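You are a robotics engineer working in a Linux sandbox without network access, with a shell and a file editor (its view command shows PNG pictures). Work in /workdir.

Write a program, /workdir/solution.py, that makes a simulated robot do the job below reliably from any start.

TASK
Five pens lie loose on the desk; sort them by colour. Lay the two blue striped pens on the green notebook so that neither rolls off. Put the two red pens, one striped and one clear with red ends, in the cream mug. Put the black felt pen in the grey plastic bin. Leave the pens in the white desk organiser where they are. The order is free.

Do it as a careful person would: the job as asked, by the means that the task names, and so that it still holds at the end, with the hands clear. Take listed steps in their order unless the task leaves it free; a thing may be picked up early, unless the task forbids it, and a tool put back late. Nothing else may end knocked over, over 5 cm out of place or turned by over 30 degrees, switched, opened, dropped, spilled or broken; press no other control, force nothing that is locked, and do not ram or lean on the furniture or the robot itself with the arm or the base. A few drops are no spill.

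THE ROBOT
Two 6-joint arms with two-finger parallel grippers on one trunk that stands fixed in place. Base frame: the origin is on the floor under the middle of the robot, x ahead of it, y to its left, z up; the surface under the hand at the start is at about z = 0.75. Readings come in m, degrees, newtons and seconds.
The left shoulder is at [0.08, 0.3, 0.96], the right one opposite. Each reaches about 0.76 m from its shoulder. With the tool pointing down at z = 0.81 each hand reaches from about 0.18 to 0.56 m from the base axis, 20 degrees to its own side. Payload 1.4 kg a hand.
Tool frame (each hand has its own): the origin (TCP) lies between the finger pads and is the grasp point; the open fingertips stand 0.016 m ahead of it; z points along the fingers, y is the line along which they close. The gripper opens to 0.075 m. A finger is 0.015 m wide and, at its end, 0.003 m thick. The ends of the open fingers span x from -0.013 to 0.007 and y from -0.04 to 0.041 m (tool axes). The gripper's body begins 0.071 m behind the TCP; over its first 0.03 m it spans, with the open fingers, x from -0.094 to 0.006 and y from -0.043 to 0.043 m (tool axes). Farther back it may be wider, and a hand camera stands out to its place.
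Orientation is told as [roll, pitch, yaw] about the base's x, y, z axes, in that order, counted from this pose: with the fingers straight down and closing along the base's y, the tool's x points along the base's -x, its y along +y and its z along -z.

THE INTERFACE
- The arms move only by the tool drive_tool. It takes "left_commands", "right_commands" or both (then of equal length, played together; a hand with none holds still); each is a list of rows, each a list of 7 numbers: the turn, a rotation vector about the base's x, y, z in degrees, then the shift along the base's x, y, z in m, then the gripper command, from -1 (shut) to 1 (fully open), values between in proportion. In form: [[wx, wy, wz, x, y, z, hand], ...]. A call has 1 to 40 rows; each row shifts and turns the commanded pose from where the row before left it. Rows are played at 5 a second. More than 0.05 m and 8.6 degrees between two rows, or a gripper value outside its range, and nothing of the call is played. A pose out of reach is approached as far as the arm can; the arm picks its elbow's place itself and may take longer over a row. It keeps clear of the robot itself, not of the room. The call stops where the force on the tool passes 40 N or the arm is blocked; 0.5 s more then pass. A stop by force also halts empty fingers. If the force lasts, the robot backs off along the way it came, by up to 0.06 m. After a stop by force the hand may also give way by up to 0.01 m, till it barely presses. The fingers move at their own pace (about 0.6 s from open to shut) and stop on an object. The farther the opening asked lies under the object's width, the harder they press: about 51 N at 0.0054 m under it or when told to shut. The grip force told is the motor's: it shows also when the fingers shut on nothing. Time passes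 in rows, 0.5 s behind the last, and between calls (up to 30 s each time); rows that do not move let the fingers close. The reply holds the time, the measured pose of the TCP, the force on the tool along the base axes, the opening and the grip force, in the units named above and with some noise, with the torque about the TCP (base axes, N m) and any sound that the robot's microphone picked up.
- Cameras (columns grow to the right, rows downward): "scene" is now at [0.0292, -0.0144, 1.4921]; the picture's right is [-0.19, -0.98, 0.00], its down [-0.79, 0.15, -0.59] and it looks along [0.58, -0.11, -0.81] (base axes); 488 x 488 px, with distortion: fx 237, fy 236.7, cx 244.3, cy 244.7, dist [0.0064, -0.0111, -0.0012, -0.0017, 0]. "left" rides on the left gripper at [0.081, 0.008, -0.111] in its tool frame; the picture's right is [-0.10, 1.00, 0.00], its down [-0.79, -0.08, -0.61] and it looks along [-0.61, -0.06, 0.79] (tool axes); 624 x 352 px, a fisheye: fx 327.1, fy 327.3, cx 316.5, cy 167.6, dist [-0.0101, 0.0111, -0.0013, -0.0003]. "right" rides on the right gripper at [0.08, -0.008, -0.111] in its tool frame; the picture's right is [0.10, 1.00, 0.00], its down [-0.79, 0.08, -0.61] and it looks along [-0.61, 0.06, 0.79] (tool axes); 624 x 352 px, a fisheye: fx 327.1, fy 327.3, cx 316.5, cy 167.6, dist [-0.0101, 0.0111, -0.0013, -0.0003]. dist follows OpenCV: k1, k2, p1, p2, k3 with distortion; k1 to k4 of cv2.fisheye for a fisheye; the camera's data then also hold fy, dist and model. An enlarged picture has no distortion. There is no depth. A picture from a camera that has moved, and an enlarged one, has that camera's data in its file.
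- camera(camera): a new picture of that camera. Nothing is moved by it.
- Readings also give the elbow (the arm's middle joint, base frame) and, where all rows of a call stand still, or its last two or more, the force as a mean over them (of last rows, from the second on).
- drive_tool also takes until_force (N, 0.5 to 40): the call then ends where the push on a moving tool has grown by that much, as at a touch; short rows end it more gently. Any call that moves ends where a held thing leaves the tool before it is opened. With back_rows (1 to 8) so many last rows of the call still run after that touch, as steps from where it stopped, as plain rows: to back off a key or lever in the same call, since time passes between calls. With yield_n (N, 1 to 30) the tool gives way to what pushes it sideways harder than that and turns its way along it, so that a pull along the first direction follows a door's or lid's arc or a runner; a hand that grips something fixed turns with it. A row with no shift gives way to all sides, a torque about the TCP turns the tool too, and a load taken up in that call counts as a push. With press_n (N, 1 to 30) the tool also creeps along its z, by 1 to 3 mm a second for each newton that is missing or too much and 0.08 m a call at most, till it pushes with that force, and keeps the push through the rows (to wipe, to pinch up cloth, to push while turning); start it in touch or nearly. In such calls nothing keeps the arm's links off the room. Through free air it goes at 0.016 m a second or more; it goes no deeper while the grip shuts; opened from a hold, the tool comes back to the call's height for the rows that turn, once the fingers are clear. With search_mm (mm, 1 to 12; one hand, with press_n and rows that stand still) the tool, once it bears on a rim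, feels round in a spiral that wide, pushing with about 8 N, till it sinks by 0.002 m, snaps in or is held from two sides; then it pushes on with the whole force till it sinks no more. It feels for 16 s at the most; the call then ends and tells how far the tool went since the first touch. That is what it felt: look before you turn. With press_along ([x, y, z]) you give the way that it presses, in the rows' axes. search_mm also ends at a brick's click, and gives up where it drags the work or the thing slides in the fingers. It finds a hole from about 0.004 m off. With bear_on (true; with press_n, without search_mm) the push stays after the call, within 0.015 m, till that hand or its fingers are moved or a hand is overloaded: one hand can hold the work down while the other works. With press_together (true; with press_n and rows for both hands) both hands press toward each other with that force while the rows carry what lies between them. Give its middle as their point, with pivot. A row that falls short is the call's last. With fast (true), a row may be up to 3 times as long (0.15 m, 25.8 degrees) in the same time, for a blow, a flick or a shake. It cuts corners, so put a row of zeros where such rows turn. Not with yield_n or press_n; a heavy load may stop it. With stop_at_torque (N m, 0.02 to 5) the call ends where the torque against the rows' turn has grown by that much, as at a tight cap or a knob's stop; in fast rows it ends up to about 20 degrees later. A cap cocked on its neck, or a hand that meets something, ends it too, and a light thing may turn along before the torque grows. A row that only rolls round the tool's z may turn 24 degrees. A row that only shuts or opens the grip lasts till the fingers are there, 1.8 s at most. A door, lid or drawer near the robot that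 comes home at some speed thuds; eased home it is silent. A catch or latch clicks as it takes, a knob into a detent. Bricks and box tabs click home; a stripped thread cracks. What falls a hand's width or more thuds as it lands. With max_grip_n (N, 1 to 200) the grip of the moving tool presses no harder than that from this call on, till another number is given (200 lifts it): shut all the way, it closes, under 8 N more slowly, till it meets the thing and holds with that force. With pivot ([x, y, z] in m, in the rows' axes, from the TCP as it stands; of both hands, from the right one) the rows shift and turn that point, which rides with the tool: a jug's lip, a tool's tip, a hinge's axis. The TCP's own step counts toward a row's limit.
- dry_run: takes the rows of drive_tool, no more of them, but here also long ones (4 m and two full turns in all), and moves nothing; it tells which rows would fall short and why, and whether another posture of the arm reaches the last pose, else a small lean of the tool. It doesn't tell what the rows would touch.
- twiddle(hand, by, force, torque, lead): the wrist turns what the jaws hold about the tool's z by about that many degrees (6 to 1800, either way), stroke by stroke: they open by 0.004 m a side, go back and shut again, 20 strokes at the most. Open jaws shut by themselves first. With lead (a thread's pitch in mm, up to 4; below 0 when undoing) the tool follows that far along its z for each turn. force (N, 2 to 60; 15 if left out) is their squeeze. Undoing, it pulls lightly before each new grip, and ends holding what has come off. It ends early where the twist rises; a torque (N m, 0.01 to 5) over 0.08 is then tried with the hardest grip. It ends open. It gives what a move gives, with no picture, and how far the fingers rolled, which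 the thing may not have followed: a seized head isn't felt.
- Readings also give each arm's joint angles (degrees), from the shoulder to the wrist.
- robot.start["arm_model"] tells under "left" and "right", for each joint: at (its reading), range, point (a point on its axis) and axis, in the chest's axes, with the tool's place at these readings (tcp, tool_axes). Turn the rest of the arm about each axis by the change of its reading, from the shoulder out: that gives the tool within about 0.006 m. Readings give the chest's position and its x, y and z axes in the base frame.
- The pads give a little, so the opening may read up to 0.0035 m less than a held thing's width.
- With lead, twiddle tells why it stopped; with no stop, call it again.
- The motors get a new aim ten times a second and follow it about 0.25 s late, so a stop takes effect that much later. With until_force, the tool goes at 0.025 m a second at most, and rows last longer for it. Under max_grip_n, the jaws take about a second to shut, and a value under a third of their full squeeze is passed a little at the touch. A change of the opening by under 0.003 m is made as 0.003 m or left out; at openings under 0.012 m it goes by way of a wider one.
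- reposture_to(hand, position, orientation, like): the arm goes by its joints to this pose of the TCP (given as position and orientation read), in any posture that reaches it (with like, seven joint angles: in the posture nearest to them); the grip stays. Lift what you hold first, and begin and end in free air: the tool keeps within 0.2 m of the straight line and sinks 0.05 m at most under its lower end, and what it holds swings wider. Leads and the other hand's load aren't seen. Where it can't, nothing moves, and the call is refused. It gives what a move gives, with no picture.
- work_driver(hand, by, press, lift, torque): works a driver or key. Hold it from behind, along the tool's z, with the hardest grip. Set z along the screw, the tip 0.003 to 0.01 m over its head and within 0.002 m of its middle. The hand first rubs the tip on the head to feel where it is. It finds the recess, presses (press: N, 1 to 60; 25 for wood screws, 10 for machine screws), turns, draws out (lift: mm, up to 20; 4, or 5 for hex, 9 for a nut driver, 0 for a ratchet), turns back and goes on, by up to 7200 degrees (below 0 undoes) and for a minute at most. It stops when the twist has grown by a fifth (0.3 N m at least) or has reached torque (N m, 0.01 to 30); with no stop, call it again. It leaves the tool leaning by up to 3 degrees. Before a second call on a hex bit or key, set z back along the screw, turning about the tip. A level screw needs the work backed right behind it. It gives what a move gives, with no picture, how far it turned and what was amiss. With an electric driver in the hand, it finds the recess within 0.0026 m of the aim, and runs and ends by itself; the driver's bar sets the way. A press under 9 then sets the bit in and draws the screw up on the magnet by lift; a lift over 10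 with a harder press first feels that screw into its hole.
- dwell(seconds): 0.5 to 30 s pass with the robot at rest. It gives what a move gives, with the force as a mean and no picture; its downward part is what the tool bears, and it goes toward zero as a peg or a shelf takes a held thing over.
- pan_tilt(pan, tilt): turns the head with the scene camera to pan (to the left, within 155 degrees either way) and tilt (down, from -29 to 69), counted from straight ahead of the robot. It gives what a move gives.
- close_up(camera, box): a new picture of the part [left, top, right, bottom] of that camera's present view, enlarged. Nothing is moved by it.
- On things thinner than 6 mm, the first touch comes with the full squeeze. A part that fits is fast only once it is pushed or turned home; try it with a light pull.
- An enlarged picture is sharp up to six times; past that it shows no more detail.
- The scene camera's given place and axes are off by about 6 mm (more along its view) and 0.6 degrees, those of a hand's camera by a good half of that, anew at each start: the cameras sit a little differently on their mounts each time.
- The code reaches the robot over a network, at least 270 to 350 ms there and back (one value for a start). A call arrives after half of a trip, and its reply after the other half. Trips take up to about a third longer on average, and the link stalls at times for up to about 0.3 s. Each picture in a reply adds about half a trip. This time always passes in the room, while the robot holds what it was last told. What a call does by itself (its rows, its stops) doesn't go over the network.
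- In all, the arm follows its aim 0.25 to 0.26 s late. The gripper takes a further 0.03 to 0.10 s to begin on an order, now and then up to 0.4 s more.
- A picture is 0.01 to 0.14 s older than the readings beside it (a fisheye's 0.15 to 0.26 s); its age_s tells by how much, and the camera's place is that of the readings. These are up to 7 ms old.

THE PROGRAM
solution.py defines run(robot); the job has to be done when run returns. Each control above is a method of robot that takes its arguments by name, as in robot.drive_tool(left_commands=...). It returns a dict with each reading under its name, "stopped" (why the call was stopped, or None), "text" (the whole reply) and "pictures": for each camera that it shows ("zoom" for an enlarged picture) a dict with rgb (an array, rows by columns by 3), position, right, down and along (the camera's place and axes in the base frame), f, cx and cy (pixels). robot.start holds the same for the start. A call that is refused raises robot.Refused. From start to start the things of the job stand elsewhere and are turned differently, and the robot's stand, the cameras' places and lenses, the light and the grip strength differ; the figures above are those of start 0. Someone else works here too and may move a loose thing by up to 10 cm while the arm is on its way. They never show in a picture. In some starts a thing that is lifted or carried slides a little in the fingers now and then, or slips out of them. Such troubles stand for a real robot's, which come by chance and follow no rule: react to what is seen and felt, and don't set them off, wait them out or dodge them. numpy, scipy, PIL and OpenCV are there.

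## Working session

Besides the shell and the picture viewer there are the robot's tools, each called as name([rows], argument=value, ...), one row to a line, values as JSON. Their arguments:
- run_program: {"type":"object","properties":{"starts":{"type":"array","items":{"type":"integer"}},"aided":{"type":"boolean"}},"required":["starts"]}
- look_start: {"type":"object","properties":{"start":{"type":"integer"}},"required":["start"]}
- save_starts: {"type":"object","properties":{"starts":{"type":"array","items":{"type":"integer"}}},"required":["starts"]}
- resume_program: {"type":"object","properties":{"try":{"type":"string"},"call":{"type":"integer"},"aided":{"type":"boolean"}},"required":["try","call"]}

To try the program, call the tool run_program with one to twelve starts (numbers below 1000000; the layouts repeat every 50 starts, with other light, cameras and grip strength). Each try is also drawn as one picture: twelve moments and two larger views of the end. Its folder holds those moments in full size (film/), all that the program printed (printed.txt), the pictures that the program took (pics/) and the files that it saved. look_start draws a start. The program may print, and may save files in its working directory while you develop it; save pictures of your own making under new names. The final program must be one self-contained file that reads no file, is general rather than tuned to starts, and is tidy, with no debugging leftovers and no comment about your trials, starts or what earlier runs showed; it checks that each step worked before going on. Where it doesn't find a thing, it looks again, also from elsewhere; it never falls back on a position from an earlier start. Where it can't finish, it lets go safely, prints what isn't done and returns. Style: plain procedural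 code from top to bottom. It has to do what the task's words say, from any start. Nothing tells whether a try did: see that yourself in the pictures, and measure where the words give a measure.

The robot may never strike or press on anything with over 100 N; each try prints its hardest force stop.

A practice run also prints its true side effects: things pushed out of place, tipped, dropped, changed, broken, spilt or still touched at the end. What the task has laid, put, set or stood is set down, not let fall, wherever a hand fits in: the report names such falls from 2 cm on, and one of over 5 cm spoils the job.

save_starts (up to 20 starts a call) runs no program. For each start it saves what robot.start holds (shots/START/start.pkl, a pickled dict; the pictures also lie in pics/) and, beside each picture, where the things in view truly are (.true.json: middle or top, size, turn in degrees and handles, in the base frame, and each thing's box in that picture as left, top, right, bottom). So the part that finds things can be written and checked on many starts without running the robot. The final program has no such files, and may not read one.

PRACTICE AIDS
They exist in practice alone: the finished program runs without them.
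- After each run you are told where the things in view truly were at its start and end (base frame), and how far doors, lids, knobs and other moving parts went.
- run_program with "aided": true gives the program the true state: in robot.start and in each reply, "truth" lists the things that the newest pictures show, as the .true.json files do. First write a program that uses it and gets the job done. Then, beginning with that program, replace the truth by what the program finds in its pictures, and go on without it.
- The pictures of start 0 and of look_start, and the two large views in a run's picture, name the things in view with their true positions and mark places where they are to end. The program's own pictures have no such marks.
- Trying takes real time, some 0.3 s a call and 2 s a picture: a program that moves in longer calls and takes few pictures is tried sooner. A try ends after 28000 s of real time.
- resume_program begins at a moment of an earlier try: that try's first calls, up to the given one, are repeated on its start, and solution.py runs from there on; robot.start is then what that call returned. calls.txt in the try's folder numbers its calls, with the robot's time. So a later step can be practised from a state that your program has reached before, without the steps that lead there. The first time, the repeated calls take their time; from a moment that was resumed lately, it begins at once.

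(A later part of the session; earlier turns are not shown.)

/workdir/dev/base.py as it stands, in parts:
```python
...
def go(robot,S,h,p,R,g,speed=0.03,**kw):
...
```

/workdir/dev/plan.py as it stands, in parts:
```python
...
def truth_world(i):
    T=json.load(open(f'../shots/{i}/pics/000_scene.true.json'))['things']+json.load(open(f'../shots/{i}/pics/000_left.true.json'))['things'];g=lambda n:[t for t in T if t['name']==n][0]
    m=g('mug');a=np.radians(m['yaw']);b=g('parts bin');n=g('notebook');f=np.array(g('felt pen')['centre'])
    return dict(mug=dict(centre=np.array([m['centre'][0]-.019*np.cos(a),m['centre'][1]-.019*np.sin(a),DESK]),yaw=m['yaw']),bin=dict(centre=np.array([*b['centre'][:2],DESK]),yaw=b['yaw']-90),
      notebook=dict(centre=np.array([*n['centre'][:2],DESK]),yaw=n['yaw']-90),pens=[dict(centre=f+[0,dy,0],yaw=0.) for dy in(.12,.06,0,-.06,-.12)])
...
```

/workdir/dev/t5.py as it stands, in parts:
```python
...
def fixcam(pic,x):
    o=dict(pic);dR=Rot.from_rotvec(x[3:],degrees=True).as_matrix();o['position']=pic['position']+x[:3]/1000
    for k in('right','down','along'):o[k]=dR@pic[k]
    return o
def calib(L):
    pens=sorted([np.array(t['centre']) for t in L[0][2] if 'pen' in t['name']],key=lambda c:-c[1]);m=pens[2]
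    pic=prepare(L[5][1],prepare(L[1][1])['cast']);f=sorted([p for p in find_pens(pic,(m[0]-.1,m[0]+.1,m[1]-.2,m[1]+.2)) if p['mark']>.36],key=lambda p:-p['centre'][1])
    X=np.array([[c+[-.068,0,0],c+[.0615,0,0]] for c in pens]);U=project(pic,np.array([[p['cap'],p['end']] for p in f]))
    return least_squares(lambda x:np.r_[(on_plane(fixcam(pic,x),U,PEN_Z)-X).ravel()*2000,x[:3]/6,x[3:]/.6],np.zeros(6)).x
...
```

```bash
mkdir -p /workdir/src; cd /workdir/src; cat > p1_model.py <<'EOF'
"""Sort five loose pens: blue onto the notebook, red into the mug, black into the bin.

The head camera finds the things, the pens serve as marks that tie both arms to its view, and each
grasp is chosen together with the pose in which that pen can be set down. Units are metres and degrees.
"""
import cv2
import numpy as np
from scipy import ndimage
from scipy.optimize import least_squares
from scipy.spatial.transform import Rotation

# ---------------------------------------------------------------- the things

DESK = 0.75
UP = np.array([0.0, 0.0, 1.0])
PEN_RADIUS, PEN_HALF = 0.004, 0.073
PEN_MARKS = np.array([-0.068, 0.0615])  # middle of the cap and end of the barrel, from the pen's middle
BOOK_HALF, BOOK_HEIGHT = np.array([0.105, 0.0765]), 0.013
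MUG_RADIUS, MUG_HEIGHT = 0.039, 0.095
BIN_HALF, BIN_HEIGHT = np.array([0.1175, 0.075]), 0.125
# Side, back, low front and front cheek of the bin: middle (u, |v|), half sizes and height.
BIN_WALLS = [(0, 0.0715, 0.1175, 0.0035, 0.125), (-0.1125, 0, 0.005, 0.075, 0.125),
             (0.1135, 0, 0.004, 0.075, 0.072), (0.114, 0.067, 0.0035, 0.008, 0.125)]
FLOOR = {"desk": 0.0, "notebook": BOOK_HEIGHT, "mug": 0.006, "bin": 0.003}
GOAL = {"blue": "notebook", "red": "mug", "black": "bin"}
COUNT = {"blue": 2, "red": 2, "black": 1}

# ---------------------------------------------------------------- the arms

SIDE = {"left": 1.0, "right": -1.0}
DOWN = np.diag([-1.0, 1.0, -1.0])
LIMITS = np.array([[-120, 120], [-88, 118], [2, 175], [-88, 88], [-88, 88], [-118, 118]], float)
UPPER_ARM, FOREARM, FOREARM_BEND, WRIST_LINK = 0.264, np.hypot(0.245, 0.06), np.arctan2(0.06, 0.245), 0.074
WRIST_TO_TCP = np.array([0.044, 0.0, 0.1663])
PINCH = np.array([0.0, 0.0, 0.012])  # where a pen taken from a flat top sits in the tool frame
FULL_OPENING = 0.075


def beads(first, last, count):
    """A row of spheres (x, y, z, radius), given in millimetres."""
    return np.linspace(first, last, count) / 1000


FINGER = np.vstack([beads([-7, 1, 12, 4], [1, 1, 12, 4], 2), beads([-14, 2, 0, 5], [1, 2, 0, 5], 2),
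                    beads([-24, 4, -14, 6], [-1, 4, -14, 6], 3), beads([-38, 6, -29, 8], [-4, 6, -29, 8], 4),
                    beads([-53, 9, -44, 11], [-8, 9, -44, 11], 4), beads([-70, 12, -62, 15], [-12, 12, -62, 15], 4)])
PALM = np.vstack([beads([-80, -35, -84, 15], [-80, 35, -84, 15], 5), beads([-8, -35, -84, 15], [-8, 35, -84, 15], 5),
                  beads([-44, -28, -88, 22], [-44, 28, -88, 22], 3), beads([-44, 0, -105, 33], [-44, 0, -180, 36], 4),
                  beads([-5, 0, -122, 9], [60, 0, -118, 10], 4), beads([85, 0, -115, 23], [85, 0, -115, 23], 1)])
WRIST = np.vstack([beads([65, 0, 0, 42], [55, 0, 40, 36], 2), beads([0, 0, 74, 42], [-36, 0, 0, 22], 3)])
LOWER_ARM = beads([0, 0, 45, 55], [210, 0, 60, 38], 6)


def turn(axes, angles):
    return Rotation.from_euler(axes, angles, degrees=True).as_matrix()


def heading(yaw):
    a = np.radians(yaw)
    return np.stack([np.cos(a), np.sin(a), 0 * a], -1)


def shoulder(hand):
    return np.array([0.06, 0.3 * SIDE[hand], 0.96])


def forward(hand, joints):
    """TCP positions and tool axes for rows of six joint angles."""
    q = np.atleast_2d(joints)
    a = np.radians(q)
    fore, wrist = a[:, 1] + a[:, 2] - FOREARM_BEND, a[:, 1:4].sum(1)
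    out = 0.02 + UPPER_ARM * np.sin(a[:, 1]) + FOREARM * np.sin(fore) + WRIST_LINK * np.sin(wrist)
    up = UPPER_ARM * np.cos(a[:, 1]) + FOREARM * np.cos(fore) + WRIST_LINK * np.cos(wrist)
    axes = turn("ZYX", np.c_[q[:, 0], np.degrees(wrist) - 180, q[:, 4]]) @ turn("z", q[:, 5:]) @ DOWN
    return shoulder(hand) + out[:, None] * heading(q[:, 0]) + up[:, None] * UP + axes @ WRIST_TO_TCP, axes


def inverse(hand, position, axes):
    """Joint angles for rows of tool poses, and the degrees left to the nearest limit (below 0: out of reach)."""
    axes = np.reshape(axes, (-1, 3, 3))
    wrist = np.atleast_2d(position) - axes @ WRIST_TO_TCP - shoulder(hand)
    swing = np.arctan2(wrist[:, 1], wrist[:, 0])
    m = turn("z", -np.degrees(swing)[:, None]) @ axes @ DOWN
    pitch = np.arctan2(m[:, 0, 2], m[:, 2, 2])
    out = np.hypot(wrist[:, 0], wrist[:, 1]) - 0.02 + WRIST_LINK * np.sin(pitch)
    up = wrist[:, 2] + WRIST_LINK * np.cos(pitch)
    stretch = (out ** 2 + up ** 2 - UPPER_ARM ** 2 - FOREARM ** 2) / (2 * UPPER_ARM * FOREARM)
    bend = np.arccos(np.clip(stretch, -1, 1))
    lift = np.arctan2(out, up) - np.arctan2(FOREARM * np.sin(bend), UPPER_ARM + FOREARM * np.cos(bend))
    elbow = bend + FOREARM_BEND
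    q = np.degrees(np.c_[swing, lift, elbow, pitch + np.pi - lift - elbow,
                         np.arcsin(np.clip(-m[:, 1, 2], -1, 1)), np.arctan2(m[:, 1, 0], m[:, 1, 1])])
    spare = np.minimum(q - LIMITS[:, 0], LIMITS[:, 1] - q).min(1)
    return q, np.minimum(spare, np.degrees(bend) - 12 - 100 * np.maximum(stretch - 1, 0))


def carried(origin, axes, points):
    """Points given in moving frames, in the base frame."""
    return origin[:, None] + points[..., :3] @ axes.transpose(0, 2, 1)


def arm_spheres(hand, joints, opening):
    """Middles and radii of the spheres that cover the fingers (listed first), hand, wrist and forearm."""
    q = np.atleast_2d(joints)
    tcp, axes = forward(hand, q)
    finger = FINGER + [0, opening / 2, 0, 0]
    tool = np.vstack([finger, finger * [1, -1, 1, 1], PALM])
    lift = np.radians(q[:, 1:2])
    elbow = shoulder(hand) + (0.02 + UPPER_ARM * np.sin(lift)) * heading(q[:, 0]) + UPPER_ARM * np.cos(lift) * UP
    parts = [carried(tcp, axes, tool),
             carried(tcp - axes @ WRIST_TO_TCP, turn("ZY", np.c_[q[:, 0], q[:, 1:4].sum(1) - 180]), WRIST),
             carried(elbow, turn("ZY", np.c_[q[:, 0], q[:, 1:3].sum(1) - 90]), LOWER_ARM)]
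    return np.concatenate(parts, 1), np.r_[tool[:, 3], WRIST[:, 3], LOWER_ARM[:, 3]]


def local(points, thing):
    """Points in the frame of a thing that stands on the desk."""
    return (points - thing["centre"]) @ turn("z", thing["yaw"])


EOF
cat > p2_vision.py <<'EOF'
# ---------------------------------------------------------------- pictures

def project(picture, points):
    """Pixels at which points of the base frame show."""
    d = (np.asarray(points) - picture["position"]) @ np.array([picture[k] for k in ("right", "down", "along")]).T
    x, y, z = d[..., 0], d[..., 1], d[..., 2]
    if picture.get("model") == "fisheye":
        r = np.hypot(x, y) + 1e-12
        angle = np.arctan2(r, z)
        scale = angle * np.polyval([*picture["dist"][::-1], 1], angle ** 2) / r
    else:
        scale = 1 / np.maximum(z, 1e-3)
    return np.stack([x * scale * picture["f"] + picture["cx"],
                     y * scale * picture.get("fy", picture["f"]) + picture["cy"]], -1)


def sample(picture, points, layer="log"):
    """A layer of the picture, read at a two-dimensional array of points."""
    pixels = project(picture, points).astype(np.float32)
    return cv2.remap(picture[layer], pixels[..., 0], pixels[..., 1], cv2.INTER_LINEAR, borderMode=cv2.BORDER_REPLICATE)


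def visible(picture, points):
    return sample(picture, points, "clear") > 0.5


def colour_cast(rgb):
    """The commonest tint of a picture, which is that of the grey desk."""
    log = np.log(rgb[(rgb.max(2) < 230) & (rgb.min(2) > 25)][::7] + 12.0)
    if not len(log):
        return np.zeros(3)
    tints = log - log.mean(1, keepdims=True)
    cast = np.median(tints, 0)
    for _ in range(5):
        off = np.linalg.norm(tints - cast, axis=1)
        cast = np.median(tints[off <= np.percentile(off, 40)], 0)
    return cast


def develop(picture, cast):
    """Add two layers: the white-balanced log of the colours, and a mask of the pixels that can be used."""
    clear = np.zeros(picture["rgb"].shape[:2], np.float32)
    clear[2:-2, 2:-2] = 1
    return dict(picture, log=(np.log(picture["rgb"] + 12.0) - cast).astype(np.float32), clear=clear)


def tint(log, colour):
    r, g, b = log[..., 0], log[..., 1], log[..., 2]
    if colour == "red":
        return r - g - 1.5 * np.maximum(np.abs(g - b - 0.11) - 0.08, 0)
    if colour == "blue":
        return 0.75 * np.minimum(b - r, 3 * (b - g))
    if colour == "cream":
        return g - b - 2 * np.maximum(np.abs(r - g - 0.06) - 0.06, 0)
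    return g - np.maximum(r, b)


def level_grid(centre, half, step, z):
    """A square of points at height z; rows run along x and columns along y."""
    ticks = np.arange(-round(half / step), round(half / step) + 1) * step
    x, y = np.meshgrid(centre[0] + ticks, centre[1] + ticks, indexing="ij")
    return np.dstack([x, y, np.full_like(x, z)])


def shifted(image, rows, columns):
    """The image as read so many rows and columns farther on."""
    return cv2.warpAffine(image, np.array([[1, 0, -columns], [0, 1, -rows]], float), image.shape[1::-1],
                          borderMode=cv2.BORDER_REPLICATE)


# ---------------------------------------------------------------- finding the notebook, the mug and the bin

def find_notebook(picture, centre, half):
    """Fit the cover's rectangle to the green patch."""
    step = 0.002
    grid = level_grid(centre, half, step, DESK + BOOK_HEIGHT)
    seen = visible(picture, grid)
    green = (tint(cv2.GaussianBlur(sample(picture, grid), (0, 0), 1), "green") > 0.2) & seen
    green = ndimage.binary_fill_holes(ndimage.binary_opening(green, iterations=3))
    labels, count = ndimage.label(green)
    if not count:
        return None
    patch = labels == 1 + np.bincount(labels.ravel())[1:].argmax()
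    if patch.sum() * step ** 2 < 0.006:
        return None
    middle = grid[patch].mean(0)
    near = seen & (np.linalg.norm(grid - middle, axis=2) < 0.22)
    points, votes = grid[near][::3], np.where(green[near][::3], 1.0, -1.0)

    def misfit(rows):
        inner = BOOK_HALF - np.abs((points[:, :2] - rows[:, None, :2]) @ turn("z", rows[:, 2:])[:, :2, :2])
        return -np.clip(inner.min(2) / 0.004 + 0.5, 0, 1) @ votes

    low, high = np.r_[middle[:2] - 0.08, -100], np.r_[middle[:2] + 0.08, 100]
    best, score = search(misfit, low, high, tribes=1, rounds=35)
    return {"centre": np.r_[best[:2], DESK], "yaw": best[2], "score": -score * 3 * step ** 2 / (4 * BOOK_HALF.prod())}


def find_mug(picture, centre, half):
    """Fit the outline of an upright cylinder to the cream patch, then see on which side the handle is."""
    step = 0.0015
    grid = level_grid(centre, half, step, DESK + MUG_HEIGHT)
    log = cv2.GaussianBlur(picture["log"], (0, 0), 1)
    bright = log.mean(2) - np.percentile(log.mean(2), 25)
    cream = np.clip(np.minimum((tint(log, "cream") - 0.1) / 0.04, (bright - 0.25) / 0.1), -1, 1)
    picture = dict(picture, cream=(cream * picture["clear"]).astype(np.float32))
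    votes = sample(picture, grid, "cream")
    rim = grid[np.unravel_index(cv2.blur(votes, (45, 45)).argmax(), votes.shape)]
    offsets = level_grid([0, 0], 0.14, step, 0)
    eye = picture["position"]
    for _ in range(2):
        outside = np.full(offsets.shape[:2], 1.0)
        for depth in np.linspace(0, MUG_HEIGHT - 0.006, 12):
            shrink = (eye[2] - rim[2]) / (eye[2] - rim[2] + depth)
            slide = (eye - rim) * (1 - shrink) * [1, 1, 0]
            outside = np.minimum(outside, np.linalg.norm(offsets - slide, axis=2) - MUG_RADIUS * shrink)
        kernel = (outside < 0).astype(np.float32) - ((outside > 0) & (outside < 0.006))
        fit = cv2.filter2D(votes, -1, kernel, borderType=cv2.BORDER_CONSTANT) / np.abs(kernel).sum()
        rim = grid[np.unravel_index(fit.argmax(), fit.shape)]
    if fit.max() < 0.3:
        return None
    foot = np.r_[rim[:2], DESK]
    yaws, bow = np.arange(0.0, 360, 4), np.radians(np.linspace(-70, 70, 12))
    handle = (foot + heading(yaws)[:, None] * (0.042 + 0.029 * np.cos(bow))[:, None]
              + UP * (0.052 + 0.027 * np.sin(bow))[:, None])
    on_rim_level = eye + (handle - eye) * ((rim[2] - eye[2]) / (handle[..., 2:] - eye[2]))
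    cells = np.moveaxis((on_rim_level - rim - offsets[0, 0])[..., :2] / step, 2, 0)
    sticks_out = ndimage.map_coordinates(outside, cells, order=1, mode="nearest") > 0.003
    support = ndimage.uniform_filter1d((sample(picture, handle, "cream") * sticks_out).sum(1), 3, mode="wrap")
    return {"centre": foot, "yaw": yaws[support.argmax()], "score": fit.max()}


def bin_fit(picture, centre, half, yaw, step):
    """The best place for a bin that faces this way: a bright rim on three sides of a plain inside."""
    grid = level_grid([0, 0], half, step, DESK + BIN_HEIGHT) @ turn("z", yaw).T + [centre[0], centre[1], 0]
    light, plain, clear = cv2.split(sample(picture, grid, "bin"))
    length, width = (BIN_HALF - 0.0015) / step

    def rim(rows, columns, size):
        rises = [light - shifted(light, sign * rows / step, sign * columns / step) for sign in (0.006, -0.006)]
        line = np.clip(rises[0] / 0.15, -0.5, 1) + np.clip(rises[1] / 0.15, -0.5, 1)
        return cv2.blur(line / 2 * clear + 0.25 * (1 - clear), size)

    long_rim, short_rim = rim(0, 1, (1, int(1.95 * length) | 1)), rim(1, 0, (int(1.9 * width) | 1, 1))
    sides = np.array([shifted(long_rim, 0, width), shifted(long_rim, 0, -width), shifted(short_rim, -length, 0)])
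    inside = cv2.blur(plain * clear + 0.6 * (1 - clear), (int(1.7 * width) | 1, int(1.7 * length) | 1))
    fit = (sides.mean(0) + sides.min(0)) / 2 * inside
    return {"centre": grid[np.unravel_index(fit.argmax(), fit.shape)] - BIN_HEIGHT * UP, "yaw": yaw, "score": fit.max()}


def find_bin(picture, centre, half):
    """Turn the rim's outline through all headings; the yaw found points to the low front."""
    light = picture["log"].mean(2)
    smooth = cv2.GaussianBlur(picture["log"], (0, 0), 1)
    rough = cv2.blur(np.abs(smooth.mean(2) - cv2.GaussianBlur(light, (0, 0), 2.5)), (5, 5))
    plain = (rough < 0.05) & (np.ptp(smooth, axis=2) < 0.16) & (light > np.percentile(light, 20) + 0.15)
    picture = dict(picture, bin=np.dstack([cv2.GaussianBlur(light, (0, 0), 0.7), plain, picture["clear"]]))
    best = max((bin_fit(picture, centre, half, yaw, 0.002) for yaw in np.arange(0, 360, 2.5)), key=lambda b: b["score"])
    best = max((bin_fit(picture, best["centre"], 0.14, best["yaw"] + change, 0.001) for change in np.arange(-2, 2.1, 0.5)),
               key=lambda b: b["score"])
    return best if best["score"] > 0.25 else None


# ---------------------------------------------------------------- finding pens

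ACROSS = np.arange(-0.009, 0.0091, 0.0005)


def pen_strip(picture, cap, axis, along, normal=UP):
    return sample(picture, cap + along[None, :, None] * axis + ACROSS[:, None, None] * np.cross(normal, axis))


def trace_pen(picture, cap, axis, colour):
    """Centre a rough guess on the barrel and measure its cap and its end; None if no such pen lies there."""
    along = np.arange(-0.005, 0.1245, 0.001)
    blend = np.linspace(0, 1, len(ACROSS))[:, None, None]
    for _ in range(4):
        strip = pen_strip(picture, cap, axis, along).reshape(len(ACROSS), 13, 10, 3).mean(2)
        relief = strip - strip[:4].mean(0) * (1 - blend) - strip[-4:].mean(0) * blend
        relief = np.maximum(-relief.mean(2), 0) if colour == "black" else np.abs(relief).max(2)
        weight = np.clip(relief / (relief.max(0) + 1e-6) - 0.35, 0, 0.35) + 1e-6
        stations, offsets, trust = along.reshape(13, 10).mean(1), ACROSS @ weight / weight.sum(0), np.ones(13)
        for _ in range(4):
            line = np.polyfit(stations, offsets, 1, w=trust)
            trust = 1 / np.hypot(1, (offsets - np.polyval(line, stations)) / 0.0005)
        side = np.cross(UP, axis)
        cap, axis = cap + side * line[1], (axis + side * line[0]) / np.hypot(1, line[0])

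    along = np.arange(-0.06, 0.22, 0.0005)
    strip = pen_strip(picture, cap, axis, along)
    core = np.abs(ACROSS) < 0.0026
    light = -strip.mean(2) if colour == "black" else strip.max(2)
    rises = light[core].mean(0) - np.array([light[2:7].mean(0), light[-7:-2].mean(0)])

    def peak(values, low, high):
        i = np.argmax(np.where((along > low) & (along < high), values, -9))
        return along[i], values[i]

    def ridge(low, high, percent=50):
        return np.percentile(rises.min(0)[(along > low) & (along < high)], percent)

    if colour == "black":
        band = np.r_[np.full(16, 1 / 32), np.full(11, -1 / 11), np.full(16, 1 / 32)]
        start, mark = peak(ndimage.correlate1d(rises.mean(0), band), -0.012, 0.03)
        start -= 0.008
    else:
        start, mark = peak(ndimage.uniform_filter1d(tint(strip[core].mean(0), colour), 20), -0.008, 0.008)
    edge = np.r_[np.ones(12), 0, -np.ones(12)] / 12
    end, drop = peak(ndimage.correlate1d(rises.mean(0), edge), start + 0.115, start + 0.145)
    marks = cap + np.outer([start, end], axis)
    body, weakest = ridge(start + 0.015, end - 0.005), ridge(start + 0.015, end - 0.005, 15)
    beyond = max(ridge(start - 0.035, start - 0.01), ridge(end + 0.018, end + 0.045))
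    solid = weakest > 0.12 if colour == "black" else body > 0.04 and weakest > -0.03
    if not (solid and mark > 0.25 and drop > 0.08 and beyond < 0.05 + 0.3 * body and visible(picture, marks[None]).all()):
        return None
    return {"colour": colour, "centre": marks.mean(0) - PEN_MARKS.mean() * axis, "marks": marks,
            "yaw": np.degrees(np.arctan2(axis[1], axis[0])), "score": mark}


def coloured_cap_guesses(picture, grid, top, colour):
    """Each small patch of the colour, with the direction in which a bright barrel leaves it."""
    strength = cv2.GaussianBlur(tint(top, colour), (0, 0), 1.5)
    spots = (strength > 0.27) & (strength > 0.6 * ndimage.maximum_filter(strength, 21)) & visible(picture, grid)
    _, _, boxes, middles = cv2.connectedComponentsWithStats(spots.astype(np.uint8))
    axes = heading(np.arange(0, 360, 1.5))
    rays = (axes[:, None, None] * np.arange(0.01, 0.12, 0.004)[:, None, None]
            + np.cross(UP, axes)[:, None, None] * np.array([-0.0075, -0.002, 0, 0.002, 0.0075])[:, None])
    guesses = []
    for box, (column, row) in zip(boxes[1:], middles[1:]):
        if 15 < box[4] < 170 and max(box[2:4]) <= 20:
            cap = grid[round(row), round(column)]
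            light = sample(picture, cap + rays.reshape(len(axes), -1, 3)).reshape(rays.shape).max(3)
            ridge = light[..., 1:4].mean(2) - np.maximum(light[..., 0], light[..., 4])
            guesses.append((cap, axes[np.clip(ridge, -0.05, 0.25).mean(1).argmax()]))
    return guesses


def dark_bar_guesses(grid, top):
    """Both ends of each dark bar that is about as long as a pen."""
    light = cv2.GaussianBlur(top.mean(2), (0, 0), 1.3)[::2, ::2].copy()
    best, best_yaw = np.zeros(light.shape), np.zeros(light.shape)
    ticks = np.arange(-49, 49.1, 0.5)
    for yaw in np.arange(0.0, 180, 3):
        x, y, _ = heading(yaw)
        ridge = np.minimum(shifted(light, -3.5 * y, 3.5 * x), shifted(light, 3.5 * y, -3.5 * x)) - light
        kernel = np.zeros((101, 101), np.float32)
        np.add.at(kernel, tuple(np.rint(50 + np.outer([x, y], ticks)).astype(int)), np.where(np.abs(ticks) <= 33, 1, -1))
        fit = cv2.filter2D(np.clip(ridge, -0.1, 0.3), -1, kernel / 133, borderType=cv2.BORDER_CONSTANT)
        best_yaw[fit > best] = yaw
        best = np.maximum(best, fit)
    guesses = []
    for row, column in zip(*np.nonzero((best > 0.1) & (best == ndimage.maximum_filter(best, 15)))):
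        for axis in heading(best_yaw[row, column] + np.array([0, 180])):
            guesses.append((grid[2 * row, 2 * column] - 0.062 * axis, axis))
    return guesses


def same_pen(one, other, slack=0.006):
    apart = local(other["centre"], one)
    return one["colour"] == other["colour"] and abs(apart[0]) < 0.05 and abs(apart[1]) < slack


def find_pens(picture, centre, half, z, colours=tuple(COUNT)):
    """The pens that lie level, with their axes at height z, in a square around the centre."""
    grid = level_grid(centre, half, 0.001, z)
    top = sample(picture, grid)
    pens = []
    for colour in colours:
        guesses = dark_bar_guesses(grid, top) if colour == "black" else coloured_cap_guesses(picture, grid, top, colour)
        traced = [trace_pen(picture, cap, axis, colour) for cap, axis in guesses]
        for pen in sorted(filter(None, traced), key=lambda pen: -pen["score"]):
            if not any(same_pen(known, pen) for known in pens):
                pens.append(pen)
    return pens


EOF
cat > p1b_search.py <<'EOF'
def search(cost, low, high, tribes=8, rounds=80):
    """Differential evolution in separate tribes of 30; cost takes rows of parameters."""
    rng = np.random.default_rng(0)
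    low, high, count = np.array(low, float), np.array(high, float), 30 * tribes
    rows = rng.uniform(low, high, (6 * count, len(low)))
    costs = cost(rows)
    keep = rng.permutation(np.argsort(costs)[:count])
    rows, costs, tribe = rows[keep], costs[keep], np.arange(count) // 30
    for _ in range(rounds):
        leader = 30 * tribe + np.argsort(costs.reshape(-1, 30), axis=1)[tribe, rng.integers(5, size=count)]
        one, other = 30 * tribe + rng.integers(30, size=(2, count))
        trial = rows + rng.uniform(0.4, 0.9, (count, 1)) * (rows[leader] - rows + rows[one] - rows[other])
        trial = np.where(rng.random(rows.shape) < 0.9, trial, rows)
        trial = np.where(trial < low, (rows + low) / 2, np.where(trial > high, (rows + high) / 2, trial))
        trial_costs = cost(trial)
        better = trial_costs < costs
        rows[better], costs[better] = trial[better], trial_costs[better]
    return rows[costs.argmin()], costs.min()


EOF
cd ..; cat src/p1_model.py src/p1b_search.py src/p2_vision.py > dev/lib.py; cd dev; cat > t7.py <<'EOF'
import lib,pickle,time,numpy as np
from t5 import calib,fixcam
from plan import truth_world
for s in(1,2,12,17):
    L=pickle.load(open(f'../runs/003_start{s}/log.pkl','rb'));x=calib(L);w=truth_world(s);cast=lib.colour_cast(L[2][1]['rgb'])
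    for name,f,ii,c,half in(('mug',lib.find_mug,(0,1),[.55,.1],.45),('bin',lib.find_bin,(0,1,2),[.58,0],.42),('notebook',lib.find_notebook,(0,2),[.45,-.1],.55)):
        out=''
        for i in ii:
            pic=lib.develop(fixcam(L[i][1],x),cast);t=time.time();r=f(pic,np.array(c),half)
            out+=' | None' if r is None else f" | {((r['centre']-w[name]['centre'])[:2]*1000).round()} yaw {(r['yaw']-w[name]['yaw']+180)%360-180:.0f} sc {r['score']:.2f} {time.time()-t:.1f}s"
        print(s,name,out)
EOF
python3 t7.py
```

```text
1 mug  | [0. 2.] yaw 0 sc 0.77 0.1s | [2. 2.] yaw 0 sc 0.84 0.1s
1 bin  | [1. 7.] yaw -2 sc 0.34 1.4s | [-0.  5.] yaw -0 sc 0.63 1.6s | [1. 5.] yaw -0 sc 0.62 1.6s
1 notebook  | [-1.  1.] yaw -180 sc 0.99 0.8s | [-2.  0.] yaw -180 sc 0.98 0.8s
2 mug  | [1. 3.] yaw -1 sc 0.81 0.1s | [3. 3.] yaw -1 sc 0.85 0.1s
2 bin  | [1. 5.] yaw 0 sc 0.50 1.5s | [1. 8.] yaw 0 sc 0.67 1.9s | [1. 4.] yaw 0 sc 0.74 2.0s
2 notebook  | [1. 4.] yaw 0 sc 0.96 1.0s | [-1.  3.] yaw -0 sc 0.95 0.8s
12 mug  | [2. 6.] yaw 0 sc 0.82 0.1s | [1. 3.] yaw 0 sc 0.88 0.1s
12 bin  | [-320.   84.] yaw 30 sc 0.31 1.9s | [2. 1.] yaw -0 sc 0.57 1.9s | [2. 1.] yaw 0 sc 0.57 1.8s
12 notebook  | [4. 2.] yaw -0 sc 0.98 0.9s | [3. 2.] yaw -0 sc 0.97 0.9s
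17 mug  | [-3.  4.] yaw 4 sc 0.76 0.1s | [2. 4.] yaw 0 sc 0.80 0.1s
17 bin  | [-11.   2.] yaw 0 sc 0.46 1.7s | [-11.   1.] yaw -0 sc 0.71 1.9s | [-12.   1.] yaw -0 sc 0.35 1.8s
17 notebook  | [3. 3.] yaw 0 sc 0.96 1.0s | [1. 3.] yaw -0 sc 0.95 0.9s
```

```bash
cd /workdir/src; python3 - <<'EOF'
s=open('p2_vision.py').read()
a=s.index('    best = max((bin_fit(picture, best["centre"]');b=s.index('# ---------------------------------------------------------------- finding pens')
s=s[:a]+'''    return fit_bin_outline(picture, best) if best["score"] > 0.3 else None


'''+s[b:]
s=s.replace('def find_bin(','''def fit_bin_outline(picture, rough):
    """Refine the bin's place until its outline lies where bright plastic meets the darker desk."""
    corners = np.array([[u * (BIN_HALF[0] - inset), v * (BIN_HALF[1] - inset), z] for u in (1, -1) for v in (1, -1)
                        for inset, z in ((0.0055, 0.001), (0.0, BIN_HEIGHT))])
    pixels = project(picture, rough["centre"] + corners @ turn("z", rough["yaw"]).T).astype(np.float32)
    hull = cv2.convexHull(pixels, returnPoints=False).ravel()
    points, inward = [], []
    for i, j in zip(hull, np.roll(hull, -1)):
        points.append(np.linspace(corners[i], corners[j], 22)[1:-1])
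        normal = (pixels[j] - pixels[i])[::-1] * [1, -1] / np.linalg.norm(pixels[j] - pixels[i])
        inward += [normal * np.sign(normal @ (pixels.mean(0) - pixels[i]))] * 20

    def misfit(rows):
        edge = project(picture, carried(rows * [1, 1, 0] + DESK * UP, turn("z", rows[:, 2:]), np.vstack(points)))
        within, without = (cv2.remap(picture["bin"], (edge + reach * np.array(inward)).astype(np.float32), None,
                                     cv2.INTER_LINEAR) for reach in (1.3, -1.3))
        return -(np.tanh((within[..., 0] - without[..., 0]) / 0.5) * within[..., 2] * without[..., 2]).sum(1)

    guess, reach = np.r_[rough["centre"][:2], rough["yaw"]], np.array([0.016, 0.016, 3])
    best, _ = search(misfit, guess - reach, guess + reach, tribes=3, rounds=30)
    return dict(rough, centre=np.r_[best[:2], DESK], yaw=best[2])


def find_bin(''')
s=s.replace('def bin_fit(picture, centre, half, yaw, step):','def fit_bin_rim(picture, centre, half, yaw):').replace('''of a plain inside."""
''','''of a plain inside."""
    step = 0.002
''').replace('bin_fit(picture, centre, half, yaw, 0.002)','fit_bin_rim(picture, centre, half, yaw)')
open('p2_vision.py','w').write(s)
EOF
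cd ..; cat src/p1_model.py src/p1b_search.py src/p2_vision.py > dev/lib.py; cd dev; python3 t7.py | grep bin
cd ../src; cat > p3_plan.py <<'EOF'
# ---------------------------------------------------------------- planning
# A grip is (slide, tilt): how far the pen's middle lies ahead of the fingertips, and how far the
# fingers lean forward along the pen.

def distance_to_things(points, world):
    """Distance of points from the walls of the bin and the mug and from the mug's handle."""
    squares = []
    if world["bin"]:
        u, v, z = np.moveaxis(local(points, world["bin"]), -1, 0)
        squares += [np.maximum(np.abs(u - mid_u) - half_u, 0) ** 2 + np.maximum(np.abs(np.abs(v) - mid_v) - half_v, 0) ** 2
                    + np.maximum(z - top, 0) ** 2 for mid_u, mid_v, half_u, half_v, top in BIN_WALLS]
    if world["mug"]:
        u, v, z = np.moveaxis(local(points, world["mug"]), -1, 0)
        squares.append(np.maximum(np.abs(np.hypot(u, v) - MUG_RADIUS + 0.0025) - 0.0025, 0) ** 2
                       + np.maximum(z - MUG_HEIGHT, 0) ** 2)
        squares.append(np.maximum(np.abs(u - 0.058) - 0.019, 0) ** 2 + np.maximum(np.abs(v) - 0.007, 0) ** 2
                       + np.maximum(z - 0.085, 0) ** 2)
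    return np.sqrt(np.min(squares + [np.ones(points.shape[:-1])], 0))


def distance_to_pens(points, pens):
    gaps = [np.linalg.norm(np.maximum(np.abs(local(points, pen)) - [PEN_HALF, 0, 0], 0), axis=-1) for pen in pens]
    return np.min(gaps + [np.ones(points.shape[:-1])], 0) - PEN_RADIUS


def outside_rectangle(points, thing, half):
    return (np.abs(local(points, thing)[..., :2]) - half).max(-1)


def lack(have, want):
    """A cost that is 0 with room enough, 100 with none, and goes on rising."""
    short = np.maximum(1 - have / want, 0)
    return 100 * np.minimum(short ** 2, short)


def pen_in_tool(slide, tilt):
    """Points along a held pen."""
    a = np.radians(np.atleast_1d(tilt))
    along = np.atleast_1d(slide)[:, None] + np.linspace(-0.071, 0.071, 15)
    return PINCH + along[..., None] * np.c_[-np.cos(a), 0 * a, np.sin(a)][:, None]


def level_pose(centre, yaw, slide, tilt):
    """Tool poses that have a held pen lie level at this place."""
    yaw, slide, tilt = np.broadcast_arrays(*np.atleast_1d(yaw, slide, tilt))
    axes = turn("ZY", np.c_[yaw, -tilt]) @ DOWN
    return centre - slide[:, None] * heading(yaw) - axes @ PINCH, axes


def joints_cost(hand, joints, opening, world, room, held=None, pens=()):
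    """How much the arm and a held pen lack of their room at rows of joint angles."""
    middles, radii = arm_spheres(hand, joints, opening)
    gaps = distance_to_things(middles, world) - radii
    fingers = 2 * len(FINGER)
    cost = (lack(gaps.min(1), room) + lack(gaps, room).mean(1)
            + lack((middles[..., 2] - radii)[:, fingers:].min(1) - DESK, 0.02)
            + lack((distance_to_pens(middles[:, :fingers], pens) - radii[:fingers]).min(1), 0.008) / 2)
    if held is not None:
        cost += lack(distance_to_things(carried(*forward(hand, joints), held), world).min(1) - PEN_RADIUS, room)
    return cost


def pose_cost(hand, position, axes, opening, world, held=None, pens=()):
    joints, spare = inverse(hand, position, axes)
    return lack(spare, 7) + joints_cost(hand, joints, opening, world, 0.02, held, pens)


def viewing_position(centre, axes):
    """Where the TCP has to be for the hand camera to see a whole pen between the fingers."""
    return centre - axes @ np.array([-0.035, 0, 0.11])


def grasp_cost(hand, pen, yaw, slide, tilt, world):
    others = [other for other in world["pens"] if other is not pen]
    position, axes = level_pose(pen["centre"], yaw, slide, tilt)
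    return (pose_cost(hand, position, axes, 0.036, world, pens=others)
            + pose_cost(hand, position - 0.05 * axes[:, :, 2], axes, 0.036, world) + (tilt / 30) ** 2 + 2 * (slide / 0.05) ** 2)


def release_pose(hand, goal, world, slide, tilt, rows):
    """Tool poses from rows of parameters: (x, y, yaw) on a flat top, (x, y, lift, three angles) in a container."""
    if goal in ("desk", "notebook"):
        return level_pose(rows * [1, 1, 0] + (DESK + FLOOR[goal] + PEN_RADIUS) * UP, rows[:, 2], slide, tilt)
    x, y, _ = world[goal]["centre"] - shoulder(hand)
    angles = np.c_[np.full(len(rows), np.degrees(np.arctan2(y, x))), -rows[:, 3], rows[:, 4]]
    axes = turn("ZYX", angles) @ turn("z", rows[:, 5:]) @ DOWN
    pen = pen_in_tool(slide, tilt) @ axes.transpose(0, 2, 1)
    return np.c_[rows[:, :2] - pen.mean(1)[:, :2], DESK + FLOOR[goal] + 0.003 + rows[:, 2] - pen[..., 2].min(1)], axes


def release_bounds(goal, world):
    x, y, _ = world[goal]["centre"]
    if goal == "notebook":
        return [x - 0.06, y - 0.06, -150], [x + 0.06, y + 0.06, 150]
    reach = 0.02 if goal == "mug" else 0.1
    return [x - reach, y - reach, 0, -25, -70, -115], [x + reach, y + reach, 0.03, 100, 70, 115]


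def release_cost(hand, goal, world, slide, tilt, rows):
    """What it costs to let go there: lack of room on the way down, the pen's fall, and nearness to an edge."""
    position, axes = release_pose(hand, goal, world, slide, tilt, rows)
    held = pen_in_tool(slide, tilt)
    pen = carried(position, axes, held)
    cost = pose_cost(hand, position, axes, 0.024, world, held, world["pens"])
    for height in (0.04,) if goal in ("desk", "notebook") else (0.04, 0.08, 0.14):
        cost += pose_cost(hand, position + height * UP, axes, 0.024, world, held) / 2
    if goal == "notebook":
        margin = -outside_rectangle(pen, world[goal], BOOK_HALF)
        return (cost + lack(margin.min(1), 0.03) + lack(margin[:, 7], 0.056)
                + lack(distance_to_pens(pen, world["pens"]).min(1), 0.04) + 100 * margin[:, 7])
    fall = pen[..., 2].mean(1) - DESK - FLOOR[goal] - (0.062 if goal == "mug" else PEN_RADIUS)
    if goal == "bin":
        cost += lack(-outside_rectangle(pen, world[goal], BIN_HALF).max(1), 0.015)
    return cost + 500 * fall + 300 * rows[:, 2] + 30 * axes[:, 2, 1] ** 2


def plan_release(hand, goal, world, grip):
    """The best pose in which to let go of a pen that is held with this grip."""
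    best, cost = search(lambda rows: release_cost(hand, goal, world, *grip, rows), *release_bounds(goal, world))
    position, axes = release_pose(hand, goal, world, *grip, best[None])
    return position[0], axes[0], cost


def plan_transfer(pen, goal, world):
    """Choose the hand and the grip together with the pose in which the pen will be let go."""
    low, high = release_bounds(goal, world)
    slides, tilts = (a.ravel() for a in np.meshgrid(np.linspace(-0.045, 0.045, 7), np.linspace(-15, 38, 7)))
    plans = []
    for hand in SIDE:
        for yaw in pen["yaw"], pen["yaw"] + 180:
            if grasp_cost(hand, pen, yaw, slides, tilts, world).min() < 100:
                best, cost = search(lambda rows: grasp_cost(hand, pen, yaw, rows[:, 0], rows[:, 1], world)
                                    + release_cost(hand, goal, world, rows[:, 0], rows[:, 1], rows[:, 2:]),
                                    [-0.045, -15] + low, [0.045, 38] + high)
                plans.append({"hand": hand, "yaw": yaw, "grip": best[:2], "goal": goal, "cost": cost})
    return min(plans, key=lambda plan: plan["cost"], default=None)


def plan_path(hand, start, end, opening, world, held=None):
    """Joint angles by which to go from start to end clear of the things; None if there is no such way."""
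    steps = np.linspace(0, 1, 13)[1:, None]
    ends = forward(hand, [start, end])[0]

    def path_cost(via):
        via = via[:, None]
        joints = np.concatenate([start + steps * (via - start), via + steps[:-1] * (end - via)], 1).reshape(-1, 6)
        position, axes = forward(hand, joints)
        middles, radii = arm_spheres(hand, joints, opening)
        if held is not None:
            middles = np.concatenate([middles, carried(position, axes, held)], 1)
            radii = np.r_[radii, np.full(held.shape[1], PEN_RADIUS)]
        gaps = np.min([distance_to_things(middles, world), middles[..., 2] - DESK - 0.005, middles[..., 0] - 0.03], 0) - radii
        free = np.linalg.norm(position[:, None] - ends, axis=2).min(1)
        return lack(gaps.min(1), np.minimum(0.015 + 0.4 * free, 0.04)).reshape(len(via), -1).max(1)

    middle = (start + end) / 2
    if path_cost(middle[None])[0] < 1:
        return [end]
    low, high = np.maximum(middle - 60, LIMITS[:, 0] + 6), np.minimum(middle + 60, LIMITS[:, 1] - 6)
    low[2] = max(low[2], 32)
    via, _ = search(lambda rows: path_cost(rows) + np.linalg.norm(rows - middle, axis=1) / 15, low, high, 3, 25)
    return [via, end] if path_cost(via[None])[0] < 40 else None


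EOF
```

```text
1 bin  | [4. 1.] yaw -1 sc 0.33 1.7s | [2. 1.] yaw -1 sc 0.62 1.6s | [2. 1.] yaw -1 sc 0.60 1.5s
2 bin  | [4. 1.] yaw -0 sc 0.49 1.5s | [2. 1.] yaw -0 sc 0.65 1.5s | [2. 0.] yaw -0 sc 0.69 1.5s
12 bin  | None | [0. 2.] yaw 1 sc 0.53 1.4s | [1. 2.] yaw 2 sc 0.53 1.5s
17 bin  | [4. 2.] yaw -1 sc 0.44 1.6s | [2. 1.] yaw -1 sc 0.62 1.8s | [2. 0.] yaw -1 sc 0.33 1.9s
```

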